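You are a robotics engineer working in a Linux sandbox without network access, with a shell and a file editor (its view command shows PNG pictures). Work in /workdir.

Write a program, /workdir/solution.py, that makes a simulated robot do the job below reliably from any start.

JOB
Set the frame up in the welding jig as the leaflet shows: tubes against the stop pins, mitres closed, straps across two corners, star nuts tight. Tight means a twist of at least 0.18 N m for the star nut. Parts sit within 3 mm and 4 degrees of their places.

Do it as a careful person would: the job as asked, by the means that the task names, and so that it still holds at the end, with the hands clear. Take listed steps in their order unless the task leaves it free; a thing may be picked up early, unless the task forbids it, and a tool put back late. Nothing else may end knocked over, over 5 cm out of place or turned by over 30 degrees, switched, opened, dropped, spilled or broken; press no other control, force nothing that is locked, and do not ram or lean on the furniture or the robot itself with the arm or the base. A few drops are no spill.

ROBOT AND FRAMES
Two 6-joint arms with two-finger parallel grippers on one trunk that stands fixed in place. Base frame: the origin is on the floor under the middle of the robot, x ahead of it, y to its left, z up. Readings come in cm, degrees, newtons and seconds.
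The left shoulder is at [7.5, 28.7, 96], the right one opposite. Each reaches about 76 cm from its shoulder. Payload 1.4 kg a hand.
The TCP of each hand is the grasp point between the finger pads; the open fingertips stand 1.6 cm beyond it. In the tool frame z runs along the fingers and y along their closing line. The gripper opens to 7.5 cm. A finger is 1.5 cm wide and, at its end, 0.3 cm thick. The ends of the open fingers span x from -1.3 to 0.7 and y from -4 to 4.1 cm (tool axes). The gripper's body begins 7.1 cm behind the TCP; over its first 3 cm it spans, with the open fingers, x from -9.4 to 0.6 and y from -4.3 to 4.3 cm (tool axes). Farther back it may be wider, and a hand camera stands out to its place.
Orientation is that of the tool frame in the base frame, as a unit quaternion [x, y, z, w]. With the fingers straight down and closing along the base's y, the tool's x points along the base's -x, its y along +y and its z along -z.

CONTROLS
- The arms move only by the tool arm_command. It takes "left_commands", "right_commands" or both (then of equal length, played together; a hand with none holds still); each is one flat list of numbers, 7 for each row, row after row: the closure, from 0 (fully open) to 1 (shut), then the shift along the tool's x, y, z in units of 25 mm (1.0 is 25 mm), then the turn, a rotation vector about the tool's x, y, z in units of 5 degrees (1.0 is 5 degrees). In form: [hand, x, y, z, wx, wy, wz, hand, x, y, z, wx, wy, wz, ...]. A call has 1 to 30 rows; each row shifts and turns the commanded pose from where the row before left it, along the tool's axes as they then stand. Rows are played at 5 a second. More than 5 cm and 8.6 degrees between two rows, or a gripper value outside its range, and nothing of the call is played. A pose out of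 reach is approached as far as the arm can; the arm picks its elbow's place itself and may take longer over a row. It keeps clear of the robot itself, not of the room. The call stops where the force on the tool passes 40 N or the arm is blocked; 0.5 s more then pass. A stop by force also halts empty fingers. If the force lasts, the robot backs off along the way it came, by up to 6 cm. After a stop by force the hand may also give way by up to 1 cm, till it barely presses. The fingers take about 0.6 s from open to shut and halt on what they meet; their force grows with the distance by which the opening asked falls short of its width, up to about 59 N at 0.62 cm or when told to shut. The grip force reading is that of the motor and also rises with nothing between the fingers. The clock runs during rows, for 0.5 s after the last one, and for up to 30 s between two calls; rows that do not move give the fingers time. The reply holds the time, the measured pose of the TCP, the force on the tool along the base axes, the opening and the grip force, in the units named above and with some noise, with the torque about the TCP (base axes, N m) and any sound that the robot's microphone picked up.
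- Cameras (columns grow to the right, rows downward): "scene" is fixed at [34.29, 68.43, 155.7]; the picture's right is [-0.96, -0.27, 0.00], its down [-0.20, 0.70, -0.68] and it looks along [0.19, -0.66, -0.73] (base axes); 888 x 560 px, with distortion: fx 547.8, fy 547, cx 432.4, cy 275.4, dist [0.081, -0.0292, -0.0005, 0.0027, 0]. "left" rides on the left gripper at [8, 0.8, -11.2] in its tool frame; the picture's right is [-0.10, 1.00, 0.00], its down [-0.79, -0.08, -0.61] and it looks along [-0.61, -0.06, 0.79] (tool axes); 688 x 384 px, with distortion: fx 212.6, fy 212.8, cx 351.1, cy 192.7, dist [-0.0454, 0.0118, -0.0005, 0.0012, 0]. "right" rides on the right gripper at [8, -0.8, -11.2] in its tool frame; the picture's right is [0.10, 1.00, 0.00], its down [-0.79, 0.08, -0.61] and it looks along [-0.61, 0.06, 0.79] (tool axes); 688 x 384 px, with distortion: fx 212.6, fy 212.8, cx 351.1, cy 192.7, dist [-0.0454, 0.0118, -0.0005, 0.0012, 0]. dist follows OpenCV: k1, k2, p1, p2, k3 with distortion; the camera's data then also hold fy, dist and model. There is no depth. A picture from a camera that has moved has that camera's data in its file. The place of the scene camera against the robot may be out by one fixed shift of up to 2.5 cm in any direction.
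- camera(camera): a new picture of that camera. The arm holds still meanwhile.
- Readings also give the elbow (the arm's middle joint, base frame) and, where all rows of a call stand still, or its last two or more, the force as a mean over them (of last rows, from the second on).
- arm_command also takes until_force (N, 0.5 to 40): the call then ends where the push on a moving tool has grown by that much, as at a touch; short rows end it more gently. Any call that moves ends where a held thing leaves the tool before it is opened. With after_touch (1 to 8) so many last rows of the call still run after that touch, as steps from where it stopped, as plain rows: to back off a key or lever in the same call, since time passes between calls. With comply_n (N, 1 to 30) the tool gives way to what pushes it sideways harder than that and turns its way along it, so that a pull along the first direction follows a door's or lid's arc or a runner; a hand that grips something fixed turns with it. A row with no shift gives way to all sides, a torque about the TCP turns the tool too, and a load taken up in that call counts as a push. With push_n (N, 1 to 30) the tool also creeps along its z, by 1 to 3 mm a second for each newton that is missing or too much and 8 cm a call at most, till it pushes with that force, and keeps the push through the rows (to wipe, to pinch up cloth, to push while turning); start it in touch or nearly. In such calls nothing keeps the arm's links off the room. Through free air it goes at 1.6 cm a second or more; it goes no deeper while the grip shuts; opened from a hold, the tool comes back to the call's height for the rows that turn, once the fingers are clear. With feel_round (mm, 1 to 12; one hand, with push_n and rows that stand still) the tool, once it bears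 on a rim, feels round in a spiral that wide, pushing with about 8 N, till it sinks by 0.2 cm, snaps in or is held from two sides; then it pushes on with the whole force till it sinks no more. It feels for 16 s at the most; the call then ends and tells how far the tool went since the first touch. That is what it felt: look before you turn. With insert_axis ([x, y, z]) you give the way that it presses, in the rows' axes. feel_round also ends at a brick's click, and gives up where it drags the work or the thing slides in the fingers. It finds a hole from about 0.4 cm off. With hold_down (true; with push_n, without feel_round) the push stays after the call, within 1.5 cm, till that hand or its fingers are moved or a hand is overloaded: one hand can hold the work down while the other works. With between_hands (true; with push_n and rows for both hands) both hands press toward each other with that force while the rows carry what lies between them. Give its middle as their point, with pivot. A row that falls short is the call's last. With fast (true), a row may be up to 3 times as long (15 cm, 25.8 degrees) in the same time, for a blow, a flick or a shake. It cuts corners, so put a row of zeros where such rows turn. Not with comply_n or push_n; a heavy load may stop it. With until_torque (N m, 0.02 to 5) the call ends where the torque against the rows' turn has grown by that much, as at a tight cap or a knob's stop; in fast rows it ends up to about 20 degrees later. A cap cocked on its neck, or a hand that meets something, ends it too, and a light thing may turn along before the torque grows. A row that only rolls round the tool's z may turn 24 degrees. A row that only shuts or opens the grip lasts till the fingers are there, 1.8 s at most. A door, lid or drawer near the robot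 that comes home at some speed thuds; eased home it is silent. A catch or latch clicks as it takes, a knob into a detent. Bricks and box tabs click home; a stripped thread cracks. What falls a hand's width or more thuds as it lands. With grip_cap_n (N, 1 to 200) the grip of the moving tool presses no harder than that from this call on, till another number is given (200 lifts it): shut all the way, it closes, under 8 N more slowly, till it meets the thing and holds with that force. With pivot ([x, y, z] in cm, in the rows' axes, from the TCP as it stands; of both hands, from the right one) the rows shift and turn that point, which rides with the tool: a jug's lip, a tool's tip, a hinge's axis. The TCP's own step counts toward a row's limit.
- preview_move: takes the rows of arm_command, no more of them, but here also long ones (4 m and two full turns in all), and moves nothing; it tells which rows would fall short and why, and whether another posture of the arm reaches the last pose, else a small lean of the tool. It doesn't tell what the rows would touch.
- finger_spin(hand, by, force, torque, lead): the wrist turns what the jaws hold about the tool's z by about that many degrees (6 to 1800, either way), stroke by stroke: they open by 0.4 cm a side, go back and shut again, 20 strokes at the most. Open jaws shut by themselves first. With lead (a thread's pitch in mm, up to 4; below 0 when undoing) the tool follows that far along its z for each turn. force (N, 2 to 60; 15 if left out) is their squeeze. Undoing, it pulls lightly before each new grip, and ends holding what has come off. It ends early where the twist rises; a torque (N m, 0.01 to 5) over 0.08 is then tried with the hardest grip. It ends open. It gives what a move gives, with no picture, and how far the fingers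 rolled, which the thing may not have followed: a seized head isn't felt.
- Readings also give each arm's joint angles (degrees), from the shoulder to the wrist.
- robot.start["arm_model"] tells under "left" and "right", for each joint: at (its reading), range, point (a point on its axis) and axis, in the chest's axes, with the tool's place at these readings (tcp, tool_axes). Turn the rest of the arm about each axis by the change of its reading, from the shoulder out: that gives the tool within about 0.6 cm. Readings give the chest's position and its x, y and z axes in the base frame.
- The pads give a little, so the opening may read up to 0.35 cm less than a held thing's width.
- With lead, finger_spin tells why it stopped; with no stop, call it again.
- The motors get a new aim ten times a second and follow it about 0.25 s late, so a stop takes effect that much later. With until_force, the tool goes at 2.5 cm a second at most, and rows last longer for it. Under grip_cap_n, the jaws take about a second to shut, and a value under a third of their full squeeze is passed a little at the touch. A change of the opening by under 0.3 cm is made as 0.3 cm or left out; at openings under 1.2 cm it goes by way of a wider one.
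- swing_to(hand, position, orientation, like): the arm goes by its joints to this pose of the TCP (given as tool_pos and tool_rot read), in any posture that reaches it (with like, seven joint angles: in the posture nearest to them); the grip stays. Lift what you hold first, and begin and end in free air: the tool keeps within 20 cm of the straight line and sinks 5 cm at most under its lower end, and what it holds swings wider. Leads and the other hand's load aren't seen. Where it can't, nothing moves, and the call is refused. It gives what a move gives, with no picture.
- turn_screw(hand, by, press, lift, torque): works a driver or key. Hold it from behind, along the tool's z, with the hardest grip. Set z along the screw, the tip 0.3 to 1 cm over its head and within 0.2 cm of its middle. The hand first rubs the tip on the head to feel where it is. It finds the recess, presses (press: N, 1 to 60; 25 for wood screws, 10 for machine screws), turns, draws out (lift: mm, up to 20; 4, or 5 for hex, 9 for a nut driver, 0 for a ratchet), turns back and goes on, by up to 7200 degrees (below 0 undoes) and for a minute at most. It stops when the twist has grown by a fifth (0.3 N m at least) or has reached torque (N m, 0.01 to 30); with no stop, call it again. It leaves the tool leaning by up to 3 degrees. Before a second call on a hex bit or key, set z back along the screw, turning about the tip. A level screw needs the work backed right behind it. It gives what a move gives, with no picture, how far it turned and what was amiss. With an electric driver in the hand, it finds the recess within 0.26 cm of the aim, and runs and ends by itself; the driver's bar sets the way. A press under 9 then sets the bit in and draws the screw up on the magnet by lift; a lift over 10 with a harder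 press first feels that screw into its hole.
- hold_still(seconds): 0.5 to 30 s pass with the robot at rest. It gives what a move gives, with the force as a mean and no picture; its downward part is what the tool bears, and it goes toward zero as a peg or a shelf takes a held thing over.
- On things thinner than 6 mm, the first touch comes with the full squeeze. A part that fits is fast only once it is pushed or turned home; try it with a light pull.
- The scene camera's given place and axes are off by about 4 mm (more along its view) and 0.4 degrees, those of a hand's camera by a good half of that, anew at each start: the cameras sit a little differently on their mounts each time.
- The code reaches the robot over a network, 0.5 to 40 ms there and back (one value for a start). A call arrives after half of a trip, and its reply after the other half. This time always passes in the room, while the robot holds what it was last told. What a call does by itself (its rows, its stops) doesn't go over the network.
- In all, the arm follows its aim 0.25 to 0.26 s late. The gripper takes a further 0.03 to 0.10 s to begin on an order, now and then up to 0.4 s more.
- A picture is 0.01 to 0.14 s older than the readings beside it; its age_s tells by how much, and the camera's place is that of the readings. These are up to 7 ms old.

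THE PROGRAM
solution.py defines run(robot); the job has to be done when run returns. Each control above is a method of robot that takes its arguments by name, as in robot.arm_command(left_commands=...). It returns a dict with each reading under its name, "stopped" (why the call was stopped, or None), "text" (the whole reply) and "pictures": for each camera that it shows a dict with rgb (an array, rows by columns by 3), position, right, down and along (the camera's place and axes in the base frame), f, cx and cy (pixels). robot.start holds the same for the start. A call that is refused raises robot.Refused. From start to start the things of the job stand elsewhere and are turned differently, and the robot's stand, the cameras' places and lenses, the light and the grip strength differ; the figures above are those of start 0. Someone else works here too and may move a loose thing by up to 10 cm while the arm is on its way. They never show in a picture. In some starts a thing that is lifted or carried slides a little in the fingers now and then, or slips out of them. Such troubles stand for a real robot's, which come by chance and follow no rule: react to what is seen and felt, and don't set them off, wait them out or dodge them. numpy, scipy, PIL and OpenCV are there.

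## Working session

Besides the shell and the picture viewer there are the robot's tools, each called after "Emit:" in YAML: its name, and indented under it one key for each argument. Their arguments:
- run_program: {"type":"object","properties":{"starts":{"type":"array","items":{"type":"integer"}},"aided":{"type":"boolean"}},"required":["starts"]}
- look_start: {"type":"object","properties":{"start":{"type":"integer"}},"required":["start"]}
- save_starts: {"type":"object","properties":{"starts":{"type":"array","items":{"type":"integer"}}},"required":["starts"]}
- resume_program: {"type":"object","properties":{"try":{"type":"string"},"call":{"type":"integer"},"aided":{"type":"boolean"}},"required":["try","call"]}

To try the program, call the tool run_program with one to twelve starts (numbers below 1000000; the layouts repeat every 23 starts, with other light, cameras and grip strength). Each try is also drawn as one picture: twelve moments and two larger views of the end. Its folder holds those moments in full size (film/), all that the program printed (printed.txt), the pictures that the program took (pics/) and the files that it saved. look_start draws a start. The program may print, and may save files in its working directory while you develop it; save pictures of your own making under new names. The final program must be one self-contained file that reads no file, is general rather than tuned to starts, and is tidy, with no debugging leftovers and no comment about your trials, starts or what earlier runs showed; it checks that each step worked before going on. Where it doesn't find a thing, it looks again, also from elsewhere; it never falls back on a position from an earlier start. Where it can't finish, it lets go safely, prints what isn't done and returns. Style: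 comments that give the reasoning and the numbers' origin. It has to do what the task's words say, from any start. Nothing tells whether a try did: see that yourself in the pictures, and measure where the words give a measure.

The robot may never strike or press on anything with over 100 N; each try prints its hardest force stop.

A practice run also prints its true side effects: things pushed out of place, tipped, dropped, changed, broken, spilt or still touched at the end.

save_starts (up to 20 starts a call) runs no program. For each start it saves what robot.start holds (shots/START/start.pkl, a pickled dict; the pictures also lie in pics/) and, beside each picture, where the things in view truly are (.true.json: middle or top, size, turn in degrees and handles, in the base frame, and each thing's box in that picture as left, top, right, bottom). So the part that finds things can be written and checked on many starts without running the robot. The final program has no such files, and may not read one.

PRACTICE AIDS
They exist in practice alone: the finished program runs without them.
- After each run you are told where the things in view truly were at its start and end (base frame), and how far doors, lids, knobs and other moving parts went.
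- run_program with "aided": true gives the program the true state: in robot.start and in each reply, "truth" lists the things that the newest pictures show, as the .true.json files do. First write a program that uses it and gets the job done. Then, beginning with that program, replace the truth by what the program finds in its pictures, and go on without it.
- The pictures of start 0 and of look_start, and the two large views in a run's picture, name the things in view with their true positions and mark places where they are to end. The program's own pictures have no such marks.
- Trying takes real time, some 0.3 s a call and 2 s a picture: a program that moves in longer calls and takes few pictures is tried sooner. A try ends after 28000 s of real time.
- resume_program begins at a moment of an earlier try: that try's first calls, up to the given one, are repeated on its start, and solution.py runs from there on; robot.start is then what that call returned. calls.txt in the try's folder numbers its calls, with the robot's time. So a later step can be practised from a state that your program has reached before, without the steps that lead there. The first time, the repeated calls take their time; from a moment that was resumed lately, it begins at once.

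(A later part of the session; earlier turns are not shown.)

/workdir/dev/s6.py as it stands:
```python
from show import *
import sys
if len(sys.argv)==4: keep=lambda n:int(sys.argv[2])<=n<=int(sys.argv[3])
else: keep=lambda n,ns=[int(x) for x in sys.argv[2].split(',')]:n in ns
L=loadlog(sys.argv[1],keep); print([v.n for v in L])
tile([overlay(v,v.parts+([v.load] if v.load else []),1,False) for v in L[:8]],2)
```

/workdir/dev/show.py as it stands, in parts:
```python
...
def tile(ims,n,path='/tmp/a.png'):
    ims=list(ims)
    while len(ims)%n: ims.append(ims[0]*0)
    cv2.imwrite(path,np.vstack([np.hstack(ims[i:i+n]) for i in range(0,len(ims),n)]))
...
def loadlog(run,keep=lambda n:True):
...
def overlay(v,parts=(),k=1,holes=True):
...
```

Emit:
run_program:
  starts: [23,24,26,27,28,29,30,31,32,33,35,36]
  aided: true

```text
start 23: the program ran to its end; ended at 1002 s after 496 calls; force stops 0; side effects: none; picture: runs/036_start23/film.png
truly, at the start (base frame, cm): red stop pin middle [66.7, -14.1, 76.2], turned -127.0 degrees; red stop pin middle [57.0, -28.5, 76.7], turned -88.0 degrees; red stop pin middle [57.2, -33.7, 76.7], turned -88.0 degrees; red stop pin middle [57.3, -38.9, 76.7], turned -88.0 degrees; long mitred tube middle [65.0, 29.0, 75.0], turned -100.0 degrees; long mitred tube middle [56.6, 32.1, 75.0], turned -87.0 degrees; short mitred tube middle [47.5, 34.6, 75.0], turned 63.0 degrees; short mitred tube middle [37.7, 22.4, 75.0], turned -64.0 degrees; corner strap middle [41.4, -21.3, 74.5], turned 174.0 degrees; corner strap middle [49.4, -19.0, 74.5], turned -93.0 degrees; star nut middle [37.6, -34.6, 75.0], turned 10.0 degrees; star nut middle [49.3, -28.7, 75.0], turned 119.0 degrees; stop pin holder middle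 [57.1, -31.1, 75.2], turned -88.0 degrees
truly, at the end (base frame, cm): red stop pin middle [53.5, 13.0, 76.8], turned -97.0 degrees; red stop pin middle [43.5, -7.0, 76.8], turned 91.0 degrees; red stop pin middle [43.5, 8.0, 76.8], turned 92.0 degrees; red stop pin middle [48.5, 13.0, 76.8], turned -133.0 degrees; long mitred tube middle [36.7, -0.8, 75.0], turned -90.0 degrees; long mitred tube middle [45.8, 0.7, 77.6], turned -90.0 degrees; short mitred tube middle [49.5, 39.5, 75.0], turned 63.0 degrees; short mitred tube middle [51.1, 10.8, 77.6], turned -180.0 degrees; corner strap middle [41.4, -21.3, 74.5], turned 174.0 degrees; corner strap middle [49.4, -19.0, 74.5], turned -93.0 degrees; star nut middle [37.6, -34.6, 75.0], turned 10.0 degrees; star nut middle [49.3, -28.7, 75.0], turned 119.0 degrees; stop pin holder middle [57.1, -31.1, 75.2], turned -88.0 degrees
! the short tube is not where it should be
! the long tube is not where it should be
! the long tube does not come to rest where it should
! the long tube does not come to rest where it should
! the long tube does not come to rest where it should
SLID
! the right arm was stopped in row 3 (right hand): the held thing left the tool; the commanded pose is now the
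! the long tube does not come to rest where it should
! the long tube does not come to rest where it should
END [496 1002s cpu72] troubles 8 undone 7 ['near tube', 'far tube']

start 24: the program ran to its end; ended at 587 s after 331 calls; force stops 0; side effects: wj long is still touched; picture: runs/036_start24/film.png
truly, at the start (base frame, cm): red stop pin middle [55.7, -13.8, 75.2], turned -1.0 degrees; red stop pin middle [59.6, -24.7, 76.7], turned -89.0 degrees; red stop pin middle [59.7, -29.8, 76.7], turned -89.0 degrees; red stop pin middle [50.9, -40.3, 76.2], turned 140.0 degrees; long mitred tube middle [65.3, 36.1, 75.0], turned 82.0 degrees; long mitred tube middle [59.4, 36.8, 75.0], turned -94.0 degrees; short mitred tube middle [46.2, 49.3, 75.0], turned -7.0 degrees; short mitred tube middle [39.4, 25.3, 75.0], turned -178.0 degrees; corner strap middle [39.1, -12.5, 74.5], turned -115.0 degrees; corner strap middle [45.9, -20.5, 74.5], turned -85.0 degrees; star nut middle [35.2, -28.8, 75.0], turned 136.0 degrees; star nut middle [44.6, -29.7, 75.0], turned 123.0 degrees; stop pin holder middle [59.7, -27.3, 75.2], turned -89.0 degrees
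truly, at the end (base frame, cm): red stop pin middle [48.5, 18.0, 76.8], turned 35.0 degrees; red stop pin middle [43.5, 13.0, 76.8], turned -101.0 degrees; red stop pin middle [53.5, 18.0, 76.8], turned -34.0 degrees; red stop pin middle [43.5, -2.0, 76.8], turned 142.0 degrees; long mitred tube middle [25.8, 49.3, 99.1], turned -138.0 degrees; long mitred tube middle [45.8, 5.7, 77.6], turned -90.0 degrees; short mitred tube middle [46.2, 49.3, 75.0], turned -7.0 degrees; short mitred tube middle [51.1, 15.7, 77.6], turned 180.0 degrees; corner strap middle [39.1, -12.5, 74.5], turned -115.0 degrees; corner strap middle [45.9, -20.5, 74.5], turned -85.0 degrees; star nut middle [35.2, -28.8, 75.0], turned 136.0 degrees; star nut middle [44.6, -29.7, 75.0], turned 123.0 degrees
SLID
SLID
! the stop pin is not where it should be
SLID
! the long tube does not come to rest where it should
! the long tube does not come to rest where it should
! there is no spot to put the long tube down
! there is no spot to put the long tube down
! there is no spot to put the long tube down
! there is no spot to put the long tube down
! there is no spot to put the long tube down
! there is no spot to put the long tube down
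END [331 587s cpu60] troubles 8 undone 6 ['far tube', 'right tube']

start 26: the program ran to its end; ended at 425 s after 216 calls; force stops 0; side effects: none; picture: runs/036_start26/film.png
truly, at the start (base frame, cm): red stop pin middle [67.5, 2.0, 76.2], turned -4.0 degrees; red stop pin middle [62.2, -15.6, 76.2], turned -99.0 degrees; red stop pin middle [62.4, -2.9, 76.2], turned 129.0 degrees; red stop pin middle [49.0, -32.2, 76.2], turned 79.0 degrees; long mitred tube middle [62.3, 38.4, 75.0], turned -117.0 degrees; long mitred tube middle [47.2, 41.6, 75.0], turned -105.0 degrees; short mitred tube middle [34.5, 46.0, 75.0], turned 24.0 degrees; short mitred tube middle [35.6, 32.9, 75.0], turned 67.0 degrees; corner strap middle [39.5, -12.6, 74.5], turned -112.0 degrees; corner strap middle [45.7, -14.3, 74.5], turned -83.0 degrees; star nut middle [39.5, -23.6, 75.0], turned -116.0 degrees; star nut middle [45.7, -23.0, 75.0], turned -90.0 degrees; stop pin holder middle [53.5, -18.1, 75.2], turned -90.0 degrees
truly, at the end (base frame, cm): red stop pin middle [67.5, 2.0, 76.2], turned -4.0 degrees; red stop pin middle [38.5, 18.0, 76.8], turned -54.0 degrees; red stop pin middle [48.5, 23.0, 76.8], turned 174.0 degrees; long mitred tube middle [62.3, 38.4, 75.0], turned -117.0 degrees; long mitred tube middle [47.2, 41.6, 75.0], turned -105.0 degrees; short mitred tube middle [34.5, 46.0, 75.0], turned 24.0 degrees; short mitred tube middle [35.6, 32.9, 75.0], turned 67.0 degrees; corner strap middle [39.5, -12.6, 74.5], turned -112.0 degrees; corner strap middle [45.7, -14.3, 74.5], turned -83.0 degrees; star nut middle [39.5, -23.6, 75.0], turned -116.0 degrees; star nut middle [45.7, -23.0, 75.0], turned -90.0 degrees
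! no way was found to bring a stop pin to its place
! no way was found to bring a stop pin to its place
! no way was found to bring a stop pin to its place
! no way was found to bring a stop pin to its place
! no way was found to bring a stop pin to its place
! no way was found to bring a stop pin to its place
! no way was found to bring a stop pin to its place
! no way was found to bring a stop pin to its place
END [216 425s cpu49] troubles 8 undone 9 ['stop pin at (-2.5, 12.5)', 'left tube']

start 27: the program ran to its end; ended at 861 s after 371 calls; force stops 0; side effects: none; picture: runs/036_start27/film.png
truly, at the start (base frame, cm): red stop pin middle [65.0, -9.2, 76.2], turned 59.0 degrees; red stop pin middle [60.8, -17.0, 75.2], turned -94.0 degrees; red stop pin middle [60.5, -26.9, 76.2], turned -123.0 degrees; red stop pin middle [63.2, -35.3, 76.2], turned 156.0 degrees; long mitred tube middle [66.7, 42.9, 75.0], turned -113.0 degrees; long mitred tube middle [52.1, 39.3, 75.0], turned -88.0 degrees; short mitred tube middle [37.1, 41.8, 75.0], turned -109.0 degrees; short mitred tube middle [37.3, 32.0, 75.0], turned -5.0 degrees; corner strap middle [33.8, -13.8, 74.5], turned -75.0 degrees; corner strap middle [43.1, -10.9, 74.5], turned -57.0 degrees; star nut middle [37.7, -32.6, 75.0], turned -130.0 degrees; star nut middle [42.6, -20.4, 75.0], turned 94.0 degrees; stop pin holder middle [53.5, -18.1, 75.2], turned -90.0 degrees
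truly, at the end (base frame, cm): red stop pin middle [48.5, 23.0, 76.8], turned 59.0 degrees; red stop pin middle [43.2, 22.5, 78.2], turned 126.0 degrees; red stop pin middle [38.5, 18.0, 76.8], turned -124.0 degrees; long mitred tube middle [66.7, 42.9, 75.0], turned -113.0 degrees; long mitred tube middle [52.1, 39.3, 75.0], turned -88.0 degrees; short mitred tube middle [37.1, 41.8, 75.0], turned -109.0 degrees; short mitred tube middle [37.3, 32.0, 75.0], turned -5.0 degrees; corner strap middle [33.8, -13.8, 74.5], turned -75.0 degrees; corner strap middle [43.1, -10.9, 74.5], turned -57.0 degrees; star nut middle [37.7, -32.6, 75.0], turned -130.0 degrees; star nut middle [42.6, -20.4, 75.0], turned 94.0 degrees
SLID
SLID
SLID
! the stop pin is not where it should be
! the stop pin is not where it should be
! the stop pin is not where it should be
! no way was found to bring a stop pin to its place
! the stop pin is not where it should be
! the stop pin is not where it should be
! the stop pin is not where it should be
! the stop pin is not where it should be
END [371 861s cpu74] troubles 8 undone 9 ['stop pin at (-2.5, 12.5)', 'left tube']

start 28: the program ran to its end; ended at 2760 s after 1245 calls; force stops 0; side effects: none; picture: runs/036_start28/film.png
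truly, at the start (base frame, cm): red stop pin middle [61.4, -6.4, 76.2], turned 154.0 degrees; red stop pin middle [61.7, -13.4, 76.2], turned -83.0 degrees; red stop pin middle [60.9, -20.4, 76.2], turned 123.0 degrees; red stop pin middle [55.0, -36.9, 76.2], turned -38.0 degrees; long mitred tube middle [59.1, 36.9, 75.0], turned -117.0 degrees; long mitred tube middle [49.6, 42.1, 75.0], turned -89.0 degrees; short mitred tube middle [32.4, 49.1, 75.0], turned 58.0 degrees; short mitred tube middle [39.9, 35.4, 75.0], turned -87.0 degrees; corner strap middle [32.0, -2.9, 74.5], turned -110.0 degrees; corner strap middle [39.0, -15.1, 74.5], turned -94.0 degrees; star nut middle [46.1, -32.1, 75.0], turned -121.0 degrees; star nut middle [44.2, -20.6, 75.0], turned -6.0 degrees; stop pin holder middle [53.5, -18.1, 75.2], turned -90.0 degrees
truly, at the end (base frame, cm): red stop pin middle [43.5, 23.0, 76.8], turned 130.0 degrees; red stop pin middle [38.5, 18.0, 76.8], turned -52.0 degrees; red stop pin middle [48.5, 23.0, 76.8], turned -169.0 degrees; red stop pin middle [38.5, 3.0, 76.8], turned -125.0 degrees; long mitred tube middle [51.2, 10.5, 77.6], turned 90.0 degrees; long mitred tube middle [40.7, 10.6, 77.6], turned -90.0 degrees; short mitred tube middle [45.9, 0.2, 77.6], turned 0.0 degrees; short mitred tube middle [45.9, 20.8, 77.6], turned -179.0 degrees; corner strap middle [43.6, 18.0, 79.1], turned 45.0 degrees; corner strap middle [48.5, 3.0, 79.1], turned -135.0 degrees; star nut middle [43.5, 18.0, 80.6], turned -9.0 degrees; star nut middle [48.5, 3.0, 80.6], turned 10.0 degrees
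! the right arm was stopped in row 4 (right hand): the held thing left the tool; the commanded pose is now the
SLID
! the short tube is not where it should be
! the nut is not on its stud
! a star nut was not found
! a star nut was not found
! a star nut was not found
! a star nut was not found
! no way was found to bring a short tube to its place
END [1245 2760s cpu121] troubles 8 undone 3 ['left tube', 'left star nut']

start 29: the program ran to its end; ended at 2176 s after 924 calls; force stops 0; side effects: none; picture: runs/036_start29/film.png
truly, at the start (base frame, cm): red stop pin middle [59.5, 3.7, 75.2], turned -117.0 degrees; red stop pin middle [61.5, -0.1, 75.2], turned 83.0 degrees; red stop pin middle [65.2, -0.4, 76.2], turned -84.0 degrees; red stop pin middle [63.0, -8.8, 76.2], turned 169.0 degrees; long mitred tube middle [56.8, 51.0, 75.0], turned -101.0 degrees; long mitred tube middle [49.4, 53.4, 75.0], turned -86.0 degrees; short mitred tube middle [38.6, 56.3, 75.0], turned 25.0 degrees; short mitred tube middle [40.8, 43.2, 75.0], turned 138.0 degrees; corner strap middle [38.0, -8.1, 74.5], turned -118.0 degrees; corner strap middle [47.7, -3.4, 74.5], turned -86.0 degrees; star nut middle [32.8, -18.5, 75.0], turned -44.0 degrees; star nut middle [41.1, -16.7, 75.0], turned -98.0 degrees; large gear wheel middle [47.5, -72.2, 74.8], turned -90.0 degrees
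truly, at the end (base frame, cm): long mitred tube middle [51.2, 20.5, 77.6], turned 90.0 degrees; long mitred tube middle [40.8, 20.5, 77.6], turned -90.0 degrees; short mitred tube middle [38.6, 56.3, 75.0], turned 25.0 degrees; corner strap middle [47.7, -3.4, 74.5], turned -86.0 degrees; star nut middle [32.8, -18.5, 75.0], turned -44.0 degrees; star nut middle [41.1, -16.7, 75.0], turned -98.0 degrees; large gear wheel middle [47.5, -72.2, 74.8], turned -90.0 degrees; long gear shaft middle [56.5, -72.8, 78.3], turned -90.0 degrees
! the fingers do not get down beside the stop pin
SLID
SLID
SLID
! the long tube is not where it should be
! the long tube is not where it should be
! a long tube was not found
! a long tube was not found
! a long tube was not found
! a long tube was not found
! a long tube was not found
END [924 2176s cpu156] troubles 8 undone 6 ['far tube', 'right tube']

start 30: the program ran to its end; ended at 601 s after 307 calls; force stops 0; side effects: none; picture: runs/036_start30/film.png
truly, at the start (base frame, cm): red stop pin middle [57.5, 3.8, 76.2], turned -141.0 degrees; red stop pin middle [70.5, -4.0, 76.2], turned -48.0 degrees; red stop pin middle [53.8, -9.5, 76.2], turned -91.0 degrees; red stop pin middle [51.9, -20.3, 76.2], turned -54.0 degrees; long mitred tube middle [63.3, 48.2, 75.0], turned -69.0 degrees; long mitred tube middle [52.7, 52.8, 75.0], turned -90.0 degrees; short mitred tube middle [40.4, 57.4, 75.0], turned -123.0 degrees; short mitred tube middle [35.8, 43.5, 75.0], turned 27.0 degrees; corner strap middle [43.9, 0.0, 74.5], turned 58.0 degrees; corner strap middle [51.3, 1.8, 74.5], turned -90.0 degrees; star nut middle [43.7, -23.2, 75.0], turned -139.0 degrees; star nut middle [45.4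, -16.2, 75.0], turned -47.0 degrees
truly, at the end (base frame, cm): red stop pin middle [50.0, 29.9, 77.9], turned -157.0 degrees; red stop pin middle [70.5, -4.0, 76.2], turned -48.0 degrees; red stop pin middle [53.5, 33.0, 76.8], turned -69.0 degrees; long mitred tube middle [63.3, 48.2, 75.0], turned -69.0 degrees; long mitred tube middle [52.7, 52.8, 75.0], turned -90.0 degrees; short mitred tube middle [40.4, 57.4, 75.0], turned -123.0 degrees; short mitred tube middle [35.8, 43.5, 75.0], turned 27.0 degrees; corner strap middle [43.9, 0.0, 74.5], turned 58.0 degrees; corner strap middle [51.3, 1.8, 74.5], turned -90.0 degrees; star nut middle [43.7, -23.2, 75.0], turned -139.0 degrees; star nut middle [45.4, -16.2, 75.0], turned -47.0 degrees; large gear wheel middle [52.5, -72.2, 74.8], turned -90.0 degrees
SLID
SLID
SLID
! the stop pin is not where it should be
! no way was found to bring a stop pin to its place
! no way was found to bring a stop pin to its place
! no way was found to bring a stop pin to its place
! no way was found to bring a stop pin to its place
! no way was found to bring a stop pin to its place
! no way was found to bring a stop pin to its place
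! no way was found to bring a stop pin to its place
END [307 601s cpu69] troubles 8 undone 10 ['stop pin at (-2.5, 12.5)', 'stop pin at (-7.5, 7.5)']

start 31: the program ran to its end; ended at 1881 s after 834 calls; force stops 0; side effects: none; picture: runs/036_start31/film.png
truly, at the start (base frame, cm): red stop pin middle [53.4, -12.8, 75.2], turned 174.0 degrees; red stop pin middle [52.3, -17.8, 75.2], turned -65.0 degrees; red stop pin middle [69.4, -27.1, 76.2], turned -146.0 degrees; red stop pin middle [65.8, -37.8, 76.2], turned 124.0 degrees; long mitred tube middle [63.1, 32.3, 75.0], turned -93.0 degrees; long mitred tube middle [57.6, 38.2, 75.0], turned -95.0 degrees; short mitred tube middle [42.4, 50.5, 75.0], turned -107.0 degrees; short mitred tube middle [40.5, 23.5, 75.0], turned -164.0 degrees; corner strap middle [37.5, -13.3, 74.5], turned -31.0 degrees; corner strap middle [47.9, -13.4, 74.5], turned -85.0 degrees; star nut middle [40.3, -22.0, 75.0], turned 78.0 degrees; star nut middle [51.5, -29.3, 75.0], turned 121.0 degrees
truly, at the end (base frame, cm): red stop pin middle [48.5, 18.0, 76.8], turned -101.0 degrees; red stop pin middle [53.5, 18.0, 76.8], turned 6.0 degrees; red stop pin middle [43.5, -2.0, 76.8], turned -146.0 degrees; red stop pin middle [43.5, 13.0, 76.8], turned 139.0 degrees; long mitred tube middle [63.1, 32.3, 75.0], turned -93.0 degrees; long mitred tube middle [45.8, 5.5, 77.6], turned -90.0 degrees; short mitred tube middle [42.4, 50.5, 75.0], turned -107.0 degrees; short mitred tube middle [51.0, 15.8, 77.6], turned -180.0 degrees; corner strap middle [37.5, -13.3, 74.5], turned -31.0 degrees; corner strap middle [47.9, -13.4, 74.5], turned -85.0 degrees; star nut middle [40.3, -22.0, 75.0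], turned 78.0 degrees; star nut middle [51.5, -29.3, 75.0], turned 121.0 degrees
SLID
SLID
! the stop pin is not where it should be
SLID
! the stop pin is not where it should be
SLID
SLID
! the stop pin is not where it should be
! the long tube is not where it should be
! a long tube was not found
! a long tube was not found
! a long tube was not found
! a long tube was not found
END [834 1881s cpu128] troubles 8 undone 7 ['near tube', 'far tube']

start 32: the program ran to its end; ended at 395 s after 205 calls; force stops 0; side effects: wj long is still touched; picture: runs/036_start32/film.png
truly, at the start (base frame, cm): red stop pin middle [63.3, 11.2, 76.2], turned -65.0 degrees; red stop pin middle [53.5, -5.5, 76.7], turned -90.0 degrees; red stop pin middle [45.7, -15.6, 76.2], turned -108.0 degrees; red stop pin middle [69.4, -15.9, 76.2], turned -55.0 degrees; long mitred tube middle [66.2, 49.6, 75.0], turned -81.0 degrees; long mitred tube middle [54.5, 54.3, 75.0], turned -74.0 degrees; short mitred tube middle [42.6, 56.4, 75.0], turned -108.0 degrees; short mitred tube middle [43.3, 38.4, 75.0], turned -166.0 degrees; corner strap middle [37.2, -5.4, 74.5], turned -118.0 degrees; corner strap middle [44.9, -0.2, 74.5], turned -91.0 degrees; star nut middle [46.4, -9.5, 75.0], turned 29.0 degrees; star nut middle [44.4, -27.1, 75.0], turned 49.0 degrees; large gear wheel middle [47.5, -72.2, 74.8], turned -90.0 degrees
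truly, at the end (base frame, cm): red stop pin middle [43.5, 33.0, 76.8], turned -34.0 degrees; red stop pin middle [48.5, 33.0, 76.8], turned -45.0 degrees; red stop pin middle [38.5, 13.0, 76.8], turned 57.0 degrees; red stop pin middle [38.5, 28.0, 76.8], turned 64.0 degrees; long mitred tube middle [66.2, 49.6, 75.0], turned -81.0 degrees; long mitred tube middle [26.3, 50.5, 99.5], turned 51.0 degrees; short mitred tube middle [46.0, 30.7, 77.6], turned -180.0 degrees; short mitred tube middle [43.3, 38.4, 75.0], turned -166.0 degrees; corner strap middle [37.2, -5.4, 74.5], turned -118.0 degrees; corner strap middle [44.9, -0.2, 74.5], turned -91.0 degrees; star nut middle [46.4, -9.5, 75.0], turned 29.0 degrees; star nut middle [44.4, -27.1, 75.0], turned 49.0 degrees; large gear wheel middle [47.5, -72.2, 74.8], turned -90.0 degrees; long gear shaft middle [56.5, -72.8, 78.3], turned -90.0 degrees
SLID
SLID
! the long tube does not come to rest where it should
! there is no spot to put the long tube down
! there is no spot to put the long tube down
! there is no spot to put the long tube down
! there is no spot to put the long tube down
! there is no spot to put the long tube down
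! there is no spot to put the long tube down
! there is no spot to put the long tube down
! there is no spot to put the long tube down
END [205 394s cpu48] troubles 8 undone 7 ['near tube', 'far tube']

start 33: the program ran to its end; ended at 2480 s after 1119 calls; force stops 0; side effects: none; picture: runs/036_start33/film.png
truly, at the start (base frame, cm): red stop pin middle [54.0, -5.9, 76.2], turned -158.0 degrees; red stop pin middle [62.2, -11.7, 76.2], turned 108.0 degrees; red stop pin middle [47.0, -13.9, 76.2], turned -56.0 degrees; red stop pin middle [68.6, -20.1, 76.2], turned -103.0 degrees; long mitred tube middle [67.4, 38.9, 75.0], turned 77.0 degrees; long mitred tube middle [57.4, 41.5, 75.0], turned -106.0 degrees; short mitred tube middle [48.0, 46.2, 75.0], turned 77.0 degrees; short mitred tube middle [34.7, 31.6, 75.0], turned -2.0 degrees; corner strap middle [38.0, -19.5, 74.5], turned -145.0 degrees; corner strap middle [35.0, -3.7, 74.5], turned -86.0 degrees; star nut middle [37.3, -33.0, 75.0], turned 53.0 degrees; star nut middle [44.8, -33.4, 75.0], turned -165.0 degrees; stop pin holder middle [53.5, -18.1, 75.2], turned -90.0 degrees
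truly, at the end (base frame, cm): red stop pin middle [38.5, 18.0, 76.8], turned 168.0 degrees; red stop pin middle [48.5, 23.0, 76.8], turned 105.0 degrees; red stop pin middle [38.5, 3.0, 76.8], turned -56.0 degrees; red stop pin middle [43.5, 23.0, 76.8], turned 18.0 degrees; long mitred tube middle [51.3, 10.5, 77.6], turned 90.0 degrees; long mitred tube middle [40.7, 10.5, 77.6], turned -90.0 degrees; short mitred tube middle [46.1, 20.7, 77.6], turned -180.0 degrees; short mitred tube middle [45.9, 0.3, 77.6], turned 0.0 degrees; corner strap middle [48.4, 3.0, 79.1], turned -134.0 degrees; corner strap middle [43.4, 18.0, 79.1], turned 45.0 degrees; star nut middle [37.3, -33.0, 75.0], turned 53.0 degrees; star nut middle [44.8, -33.4, 75.0], turned -165.0 degrees
SLID
! the long tube is not where it should be
! a long tube was not found
! no way was found to bring a short tube to its place
! no way was found to bring a short tube to its place
! a long tube was not found
! a long tube was not found
! a long tube was not found
! a long tube was not found
END [1119 2480s cpu168] troubles 8 undone 4 ['near tube', 'right tube']

start 35: the program ran to its end; ended at 483 s after 225 calls; force stops 0; side effects: none; picture: runs/036_start35/film.png
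truly, at the start (base frame, cm): red stop pin middle [59.0, 0.5, 76.2], turned 118.0 degrees; red stop pin middle [63.3, -5.4, 76.2], turned -112.0 degrees; red stop pin middle [63.0, -11.2, 76.2], turned 98.0 degrees; red stop pin middle [66.2, -23.8, 76.2], turned 144.0 degrees; long mitred tube middle [65.0, 35.1, 75.0], turned -70.0 degrees; long mitred tube middle [53.0, 40.2, 75.0], turned -95.0 degrees; short mitred tube middle [38.7, 45.5, 75.0], turned 15.0 degrees; short mitred tube middle [39.2, 34.7, 75.0], turned -77.0 degrees; corner strap middle [31.6, -10.9, 74.5], turned -71.0 degrees; corner strap middle [38.2, -9.8, 74.5], turned -96.0 degrees; star nut middle [46.1, -7.7, 75.0], turned -19.0 degrees; star nut middle [35.4, -20.9, 75.0], turned -72.0 degrees; stop pin holder middle [53.5, -18.1, 75.2], turned -90.0 degrees
truly, at the end (base frame, cm): red stop pin middle [61.4, 4.5, 75.3], turned 149.0 degrees; red stop pin middle [48.5, 23.0, 76.8], turned -113.0 degrees; red stop pin middle [38.5, 18.0, 76.8], turned 114.0 degrees; red stop pin middle [38.5, 3.0, 76.8], turned 145.0 degrees; long mitred tube middle [65.0, 35.1, 75.0], turned -70.0 degrees; long mitred tube middle [53.0, 40.2, 75.0], turned -95.0 degrees; short mitred tube middle [38.7, 45.5, 75.0], turned 15.0 degrees; short mitred tube middle [39.2, 34.7, 75.0], turned -77.0 degrees; corner strap middle [31.6, -10.9, 74.5], turned -71.0 degrees; corner strap middle [38.2, -9.8, 74.5], turned -96.0 degrees; star nut middle [46.1, -7.7, 75.0], turned -19.0 degrees; star nut middle [35.4, -20.9, 75.0], turned -72.0 degrees
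! the left arm was stopped in row 5 (left hand): the held thing left the tool; the commanded pose is now the m
! no way was found to bring a stop pin to its place
! no way was found to bring a stop pin to its place
! no way was found to bring a stop pin to its place
! no way was found to bring a stop pin to its place
! no way was found to bring a stop pin to its place
! no way was found to bring a stop pin to its place
! no way was found to bring a stop pin to its place
END [225 483s cpu51] troubles 8 undone 9 ['stop pin at (-2.5, 12.5)', 'left tube']

start 36: the program ran to its end; ended at 1204 s after 613 calls; force stops 0; side effects: none; picture: runs/036_start36/film.png
truly, at the start (base frame, cm): red stop pin middle [48.7, -7.0, 75.2], turned 106.0 degrees; red stop pin middle [57.6, -11.2, 76.7], turned -74.0 degrees; red stop pin middle [59.0, -16.1, 76.7], turned -74.0 degrees; red stop pin middle [66.8, -28.0, 76.2], turned -1.0 degrees; long mitred tube middle [63.0, 37.1, 75.0], turned 132.0 degrees; long mitred tube middle [50.8, 42.2, 75.0], turned -90.0 degrees; short mitred tube middle [43.4, 47.4, 75.0], turned -92.0 degrees; short mitred tube middle [38.4, 37.5, 75.0], turned 8.0 degrees; corner strap middle [32.3, -6.5, 74.5], turned 131.0 degrees; corner strap middle [42.3, -4.7, 74.5], turned -77.0 degrees; star nut middle [31.4, -21.7, 75.0], turned -110.0 degrees; star nut middle [42.3, -15.4, 75.0], turned -28.0 degrees; stop pin holder middle [58.3, -13.7, 75.2], turned -74.0 degrees
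truly, at the end (base frame, cm): red stop pin middle [38.5, 23.0, 76.8], turned 33.0 degrees; red stop pin middle [48.5, 28.0, 76.8], turned -30.0 degrees; red stop pin middle [38.5, 8.0, 76.8], turned -178.0 degrees; red stop pin middle [43.5, 28.0, 76.8], turned -1.0 degrees; long mitred tube middle [51.4, 15.6, 77.6], turned 90.0 degrees; long mitred tube middle [40.7, 15.5, 77.6], turned -90.0 degrees; short mitred tube middle [46.0, 25.7, 77.6], turned -179.0 degrees; short mitred tube middle [45.8, 5.2, 77.6], turned 0.0 degrees; corner strap middle [43.6, 23.1, 79.1], turned -135.0 degrees; corner strap middle [48.6, 7.9, 79.1], turned 44.0 degrees; star nut middle [48.5, 8.0, 80.6], turned -116.0 degrees; large gear wheel middle [47.5, -77.2, 74.8], turned -90.0 degrees
SLID
SLID
SLID
! the nut does not get tight
END [613 1204s cpu45] troubles 1 undone 0 []
```

```bash
cd /workdir; for s in 23 24 32; do echo == $s; grep -m1 -B16 "does not come to rest" runs/036_start$s/dbg.txt | cut -c1-210; done
```

```text
== 23
   [326] seat tip [ 0.27 -0.39  0.45] rot [-1.01 -0.76 -0.09] F [-0.7  0.9 -1.4] M [ 0.03 -0.03 -0.05] open 1.97 
   [327] seat tip [ 0.44 -0.6   0.15] rot [-1.42 -1.08 -0.1 ] F [-0.7  1.   0.3] M [-0.06 -0.07  0.  ] open 1.97 
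   sight long tube [-0.22 -0.12  0.   -0.    0.   -0.94] 0.02 0.9 0.64 80
LEG [331 673s cpu58] R long tube p10 t0 [-17.57 -10.97   1.  ] lean10 j21 r2.2 [-5.25  0.    3.6 ] lean10 j14 r1.0 near tube
   sight long tube [ 0.07 -0.06  0.    0.    0.   -0.13] 0.0 0.92 0.92 94
   at grip [0.01 0.05 0.05 0.04 0.11 0.08]
   gripped [0.04 0.01 0.03 0.01 0.16 0.01] 1.97 59.0
   lifted [-0.06 -0.07 -0.14  0.01  0.01  0.21]
   inspect [-0.05 -0.   -0.   -0.    0.18  0.06] 0.84 0.82 41 1.97 loose [-0.04  0.    0.03 -0.    0.46  0.01] 0.81 0.83
       true-belief [-0.   -0.02  0.02] tilt 0 vs 0 yaw -0.2
   inspect [-0.01  0.   -0.02 -0.    0.21  0.05] 0.81 0.7 41 1.97 loose [ 0.03 -0.   -0.06 -0.01  0.54  0.  ] 0.82 0.7
       true-belief [ 0.09  0.01 -0.06] tilt 0 vs 0 yaw -0.1
   [344] low tip [ 0.3  -0.48  1.96] rot [-0.06 -0.36  0.05] F [1.4 1.3 4. ] M [-0.38  0.11  0.03] open 1.97 
   [345] seat tip [ 0.31 -0.52  1.95] rot [-0.   -0.5  -0.08] F [-1.1 -1.2  7.8] M [-0.11  0.11  0.09] open 1.97 
   [346] seat tip [ 0.4  -0.59  1.94] rot [ 0.14 -0.68 -0.2 ] F [-0.9 -0.1  9.3] M [-0.21  0.17  0.07] open 1.97 
   [347] seat tip [ 0.42 -0.59  1.89] rot [ 0.17 -0.73 -0.22] F [-0.1 -0.4 13.2] M [-0.25  0.16  0.12] open 1.97 
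Trouble: the long tube does not come to rest where it should
== 24
   slide [-0.02  0.1   0.03  0.02 -0.1   0.17] [-0.02  0.09  0.    0.06  0.    0.16] 0.71 32 [-0.05  0.11  0.    0.    0.    0.13]
   sight long tube [0.01 0.06 0.   0.   0.   0.23] 0.0 0.87 0.32 93
LEG [300 520s cpu50] L long tube p0 t18 [14.31 30.62  1.  ] lean18 j9 r2.2 [-16.29  -8.34   1.  ] lean18 j35 r2.2 None
   sight long tube [-0.01 -0.05  0.    0.   -0.   -0.01] 0.02 0.93 0.94 79
   at grip [-0.06 -0.02  0.28 -0.    0.04  0.02]
   gripped [-0.    0.    0.44  0.11 -0.29  0.04] 1.98 52.7
   lifted [-0.1   0.04 -0.59  0.12  0.08 -0.05]
   inspect [-0.04 -0.09 -0.05 -0.26  0.14 -0.97] 0.23 0.27 53 1.98 loose [ 0.66 -0.12 -0.78 -0.32 -0.23 -0.49] 0.49 0.36
SLID
       true-belief [ 0.25 -0.68 -0.74] tilt 20 vs 0 yaw -0.2
   inspect [ 0.03 -0.07  0.03 -0.13 -0.17  0.29] 0.69 0.41 45 1.98 loose [-0.05 -0.05 -0.24 -0.12 -3.94 -0.06] 0.68 0.1
       true-belief [ 0.34 -0.46 -0.48] tilt 19 vs 0 yaw 0.2
   [311] low tip [0.04 0.03 0.78] rot [-0.07 -0.23  0.02] F [-0.1  1.4 -1.7] M [0.06 0.02 0.  ] open 1.98 
   [312] seat tip [ 0.09 -0.11  0.78] rot [-0.25 -0.59 -0.08] F [-0.8  0.8 -1. ] M [0.11 0.04 0.06] open 1.98 
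   [313] seat tip [ 0.15 -0.06  0.73] rot [-0.27 -0.66  0.02] F [-1.   0.7  4.5] M [-0.08  0.1  -0.03] open 1.98 
   [314] seat tip [ 0.16 -0.03  0.65] rot [-0.24 -0.65  0.04] F [-2.4  3.2  5.8] M [-0.13  0.15 -0.01] open 1.98 
Trouble: the long tube does not come to rest where it should
== 32
   sight short tube [-0.02  0.04  0.   -0.   -0.    0.29] 0.01 0.86 0.85 54
LEG [180 331s cpu36] L long tube p0 t9 [ 8.5  33.85  1.  ] lean9 j10 r2.2 [-13.17   7.36   1.  ] lean9 j34 r1.0 None
   sight long tube [-0.   -0.02  0.    0.    0.   -0.08] 0.06 0.95 0.95 88
   at grip [ 0.13  0.08  0.17  0.2  -0.53  0.01]
   gripped [-0.05  0.03  0.22  0.   -0.08  0.13] 1.98 54.0
   lifted [ 0.14 -0.02 -0.51  0.06  0.3  -0.02]
   inspect [-0.   -0.1  -0.11 -0.31  0.36 -0.17] 0.65 0.04 47 1.98 loose [-0.05 -0.05 -0.66 -0.13 -2.32 -0.56] 0.82 0.4
SLID
       true-belief [ 0.03  0.14 -0.6 ] tilt 10 vs 2 yaw 0.0
   inspect [-0.   -0.02 -0.   -0.04  0.   -0.04] 0.84 0.05 41 1.98 loose [ 0.04 -0.02 -0.01 -0.04 -0.02 -0.06] 0.88 0.9
SLID
       true-belief [ 0.11  0.18 -0.48] tilt 10 vs 0 yaw -0.1
   [192] low tip [ 0.24 -0.06  0.67] rot [-0.13 -0.26  0.11] F [ 0.1  0.5 -2.5] M [-0.05 -0.02  0.01] open 1.98 
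   [193] seat tip [ 0.26 -0.    0.56] rot [ 0.34 -0.59  0.17] F [-3.6  0.9  9.3] M [-0.43  0.11 -0.11] open 1.98 
   [194] seat tip [ 0.25 -0.    0.56] rot [ 0.46 -0.62  0.22] F [-5.   0.3 15.8] M [-0.53  0.16 -0.05] open 1.98 
   [195] seat tip [0.28 0.03 0.5 ] rot [ 1.05 -0.63  0.31] F [-8.  -3.1 28.8] M [-0.58  0.38  0.13] open 1.98 
Trouble: the long tube does not come to rest where it should
```

```bash
cd /workdir/dev; grep -E "LEG|Trouble|RECOV" ../runs/036_start23/dbg.txt | cut -c1-170 | sed -n 6,22p; python3 s6.py 036_start23 331 356
```

```text
Trouble: the short tube is not where it should be
RECOVER [154 286s cpu30]
LEG [163 300s cpu35] L short tube p0 t0 [-13.33  21.91   1.  ] lean0 j56 r2.2 [-17.76 -10.27   1.  ] lean0 j17 r2.2 None
LEG [181 331s cpu37] L short tube p10 t0 [-17.77 -10.3    1.  ] lean10 j16 r2.2 [ 0.   10.25  3.6 ] lean10 j14 r0.2 left tube
LEG [203 366s cpu40] L long tube p0 t0 [ 5.56 31.64  1.  ] lean0 j11 r2.2 [-5.25  0.    3.6 ] lean0 j12 r1.0 near tube
LEG [229 401s cpu40] L long tube p0 t0 [-5.2   0.29  3.6 ] lean0 j13 r1.0 [-5.25  0.    3.6 ] lean0 j12 r1.0 near tube
Trouble: the long tube is not where it should be
RECOVER [231 403s cpu41]
LEG [309 629s cpu56] L long tube p0 t-18 [14.01 28.51  1.  ] lean18 j10 r2.2 [-17.76 -10.27   1.  ] lean18 j22 r2.2 None
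LEG [331 673s cpu58] R long tube p10 t0 [-17.57 -10.97   1.  ] lean10 j21 r2.2 [-5.25  0.    3.6 ] lean10 j14 r1.0 near tube
Trouble: the long tube does not come to rest where it should
RECOVER [347 710s cpu58]
LEG [369 761s cpu61] L long tube p30 t0 [-14.48  -1.38   1.  ] lean30 j54 r2.2 [-5.25  0.    3.6 ] lean30 j31 r1.4 near tube
Trouble: the long tube does not come to rest where it should
RECOVER [386 792s cpu62]
LEG [406 835s cpu65] R long tube p40 t0 [-14.23  -1.63   1.  ] lean40 j52 r1.4 [-5.25  0.    3.6 ] lean40 j32 r1.4 near tube
Trouble: the long tube does not come to rest where it should
[331, 334, 339, 342, 350]
```

View /tmp/a.png

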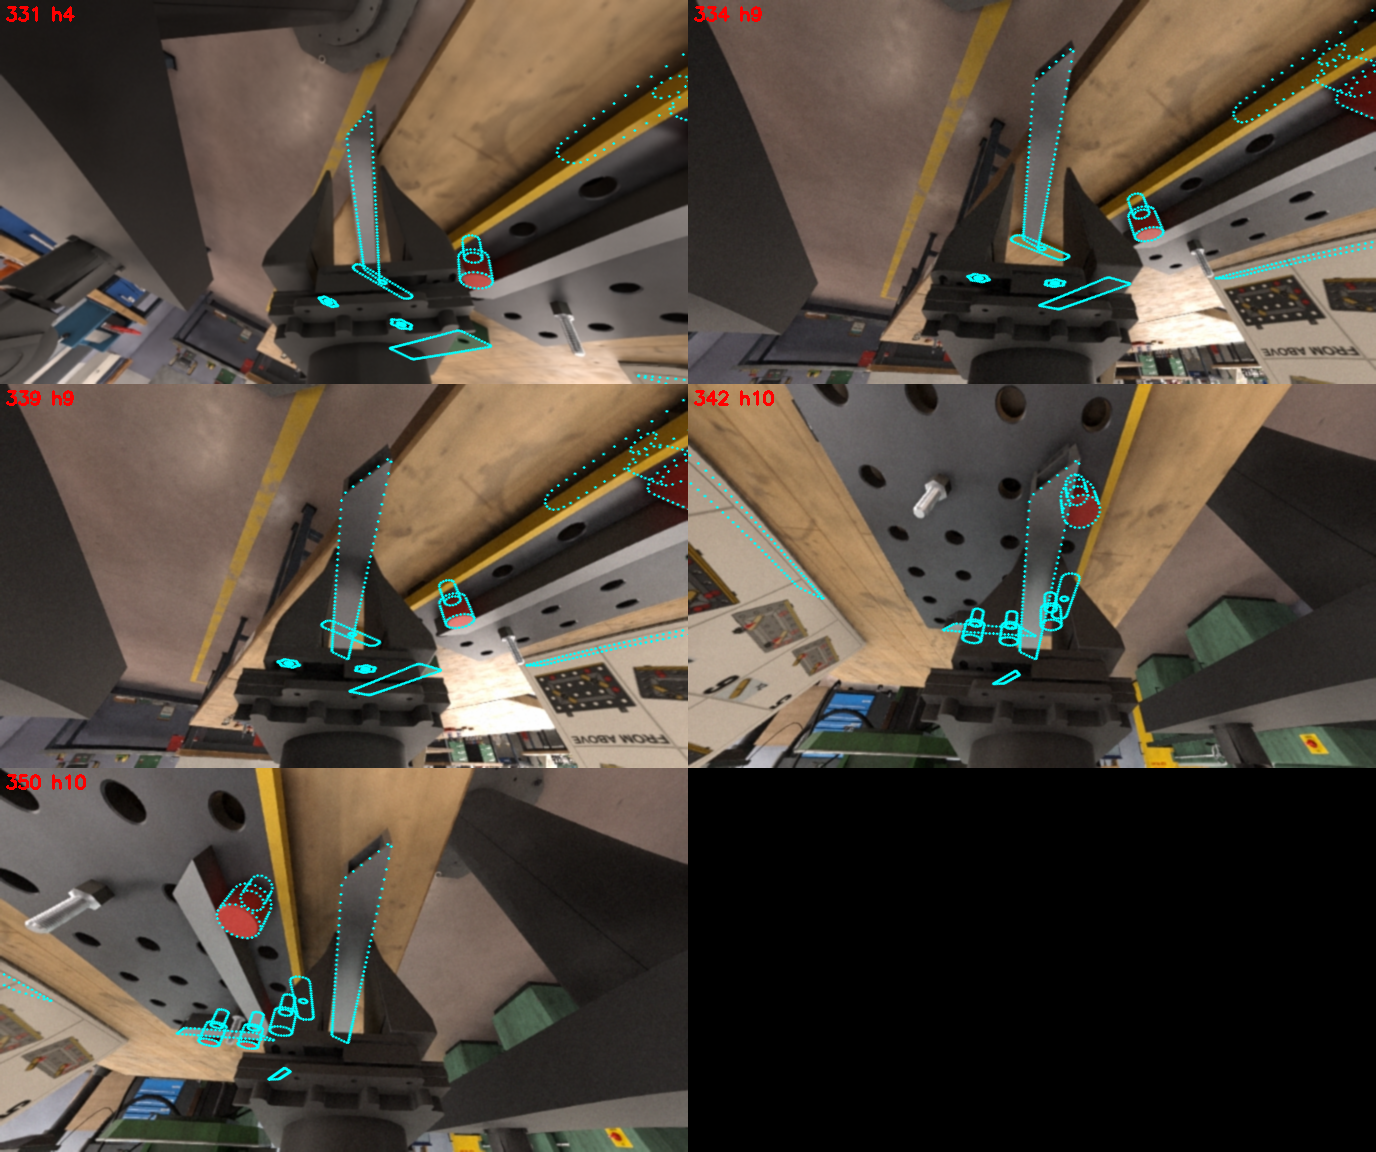

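```bash
cd /workdir/dev; for s in 23 29 31 33 28; do echo == $s; grep -B4 -A1 -E "(tube is not where|not on its stud)" ../runs/036_start$s/dbg.txt | grep -v -E "Trouble|true-b" | cut -c1-170 | tail -10; done
```

```text
== 23
   sight stop pin [-0.02 -0.16 -0.    0.   -0.    0.  ] -0.01 0.72 0.75 51
LEG [150 270s cpu30] L short tube p0 t0 [-3.5  34.03  1.  ] lean0 j30 r2.2 [-17.76 -10.27   1.  ] lean0 j17 r2.2 None
   sight short tube [-0.52  0.39  0.    0.   -0.   -0.  ] 0.01 0.41 0.05 54
RECOVER [154 286s cpu30]
--
   slide [ 0.02  0.13 -0.02  0.21 -0.15  0.17] [ 0.01  0.11  0.    0.07 -0.    0.15] 0.55 30 [-0.12 -0.05  0.    0.    0.   -0.06]
   sight long tube [ 0.04  0.16  0.   -0.   -0.    0.18] 0.02 0.88 0.32 89
LEG [229 401s cpu40] L long tube p0 t0 [-5.2   0.29  3.6 ] lean0 j13 r1.0 [-5.25  0.    3.6 ] lean0 j12 r1.0 near tube
   sight long tube [-0.  -0.2  0.   0.   0.  -0. ] 0.01 0.87 0.2 87
RECOVER [231 403s cpu41]
== 29
   sight short tube [ 0.04 -0.04  0.   -0.   -0.   -0.15] 0.01 0.94 0.94 43
LEG [238 474s cpu55] L long tube p0 t0 [ 3.41 32.92  1.  ] lean0 j9 r2.2 [-5.25  0.    3.6 ] lean0 j16 r1.0 near tube
   sight long tube [ 0.28 -0.75 -0.   -0.   -0.   -2.95] -0.0 0.02 0.01 92
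RECOVER [240 480s cpu55]
--
   [286] seat tip [ 0.15 -0.29  0.03] rot [-0.13  0.29 -0.02] F [-1.6  0.4 -1. ] M [ 0.07 -0.03 -0.03] open 2.0 
   slide [ 0.14 -0.29  0.03 -0.12  0.3  -0.02] [ 0.11 -0.47  0.01  0.21  0.01 -0.13] 0.91 42 [0. 0. 0. 0. 0. 0.]
   slide [-0.07  0.07  0.06 -0.16 -0.24 -0.09] [-0.08 -0.04  0.01  0.12  0.01 -0.11] 0.63 42 [-0.07  0.11  0.    0.    0.    0.12]
   sight long tube [-0.01  0.09  0.    0.    0.    0.01] 0.02 0.89 0.23 94
RECOVER [296 562s cpu58]
== 31
   slide [ 0.34 -0.63  0.19 -0.14 -0.23 -0.05] [ 0.34 -0.61  0.01  0.08  0.    0.04] 0.63 33 [0. 0. 0. 0. 0. 0.]
   slide [ 0.04 -0.01  0.07 -0.03 -0.31 -0.31] [ 0.04 -0.11  0.01  0.08  0.   -0.13] 0.56 33 [-0.07  0.12  0.    0.    0.   -0.08]
   slide [-0.   -0.02  0.    0.05 -0.19 -0.22] [ 0.01 -0.03  0.01  0.07  0.   -0.15] 0.54 33 [-0.07  0.12  0.    0.    0.   -0.08]
   sight long tube [-0.02 -0.09  0.    0.    0.   -0.35] 0.02 0.79 0.19 76
RECOVER [326 577s cpu52]
== 33
   gripped [-0.06  0.05  0.2  -0.09 -0.01  0.35] 1.98 54.8
   slide [ 0.02  0.11  0.02 -0.05 -0.03 -0.64] [ 0.    0.12  0.01 -0.08  0.   -0.55] 0.72 38 [0. 0. 0. 0. 0. 0.]
   slide [-0.05  0.04  0.07  0.42 -0.2   0.05] [-0.05  0.07  0.01 -0.11  0.01  0.06] 0.17 40 [-0.09 -0.22  0.    0.    0.    0.18]
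   sight long tube [ 0.01 -0.18  0.   -0.    0.    0.11] 0.02 0.75 0.06 81
RECOVER [382 657s cpu47]
== 28
   sight long tube [-0.08  0.04  0.    0.    0.    0.2 ] 0.01 0.96 0.97 94
LEG [297 501s cpu44] L short tube p10 t0 [-13.64  38.68   1.  ] lean10 j54 r2.2 [  0.   -10.25   3.6 ] lean10 j10 r1.0 right tube
   sight short tube [0. 0. 0. 0. 0. 0.] 0.0 0.0 0.0 54
RECOVER [300 510s cpu44]
--
    the left arm was stopped in row 2 (left hand): the torque grew by the amount asked; the commanded pose is now the measured one 0.9400834771518305 0
   resists 3 0.21 [-0.22  0.11  0.09 -0.23 -0.   -1.05]
   resists 5 0.47 [-0.24  0.13  0.08 -0.18 -0.02 -1.78]
   nut [ 2.55 -7.54  7.18] 0.56 0.27
RECOVER [623 1253s cpu52]
```

```bash
cd /workdir/dev; cat > s7.py <<'E'
from show import *
import sys
# s7.py run:n[:x0,y0] ...  zoomed crops
ims=[]
for a in sys.argv[1:]:
    run,n,*c=a.split(':'); v=loadlog(run,lambda k:k==int(n))[0]; x,y=eval(c[0]) if c else (230,0)
    im=overlay(v,v.parts+([v.load] if v.load else []),2,False)[2*y:2*y+440,2*x:2*x+460].copy(); cv2.putText(im,a,(5,20),0,.55,(0,0,255),2); ims.append(im)
tile(ims,3)
E
python3 s7.py 036_start23:229 036_start23:231 036_start29:296 036_start31:326 036_start33:382 036_start28:623
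```

```text
(no output)
```

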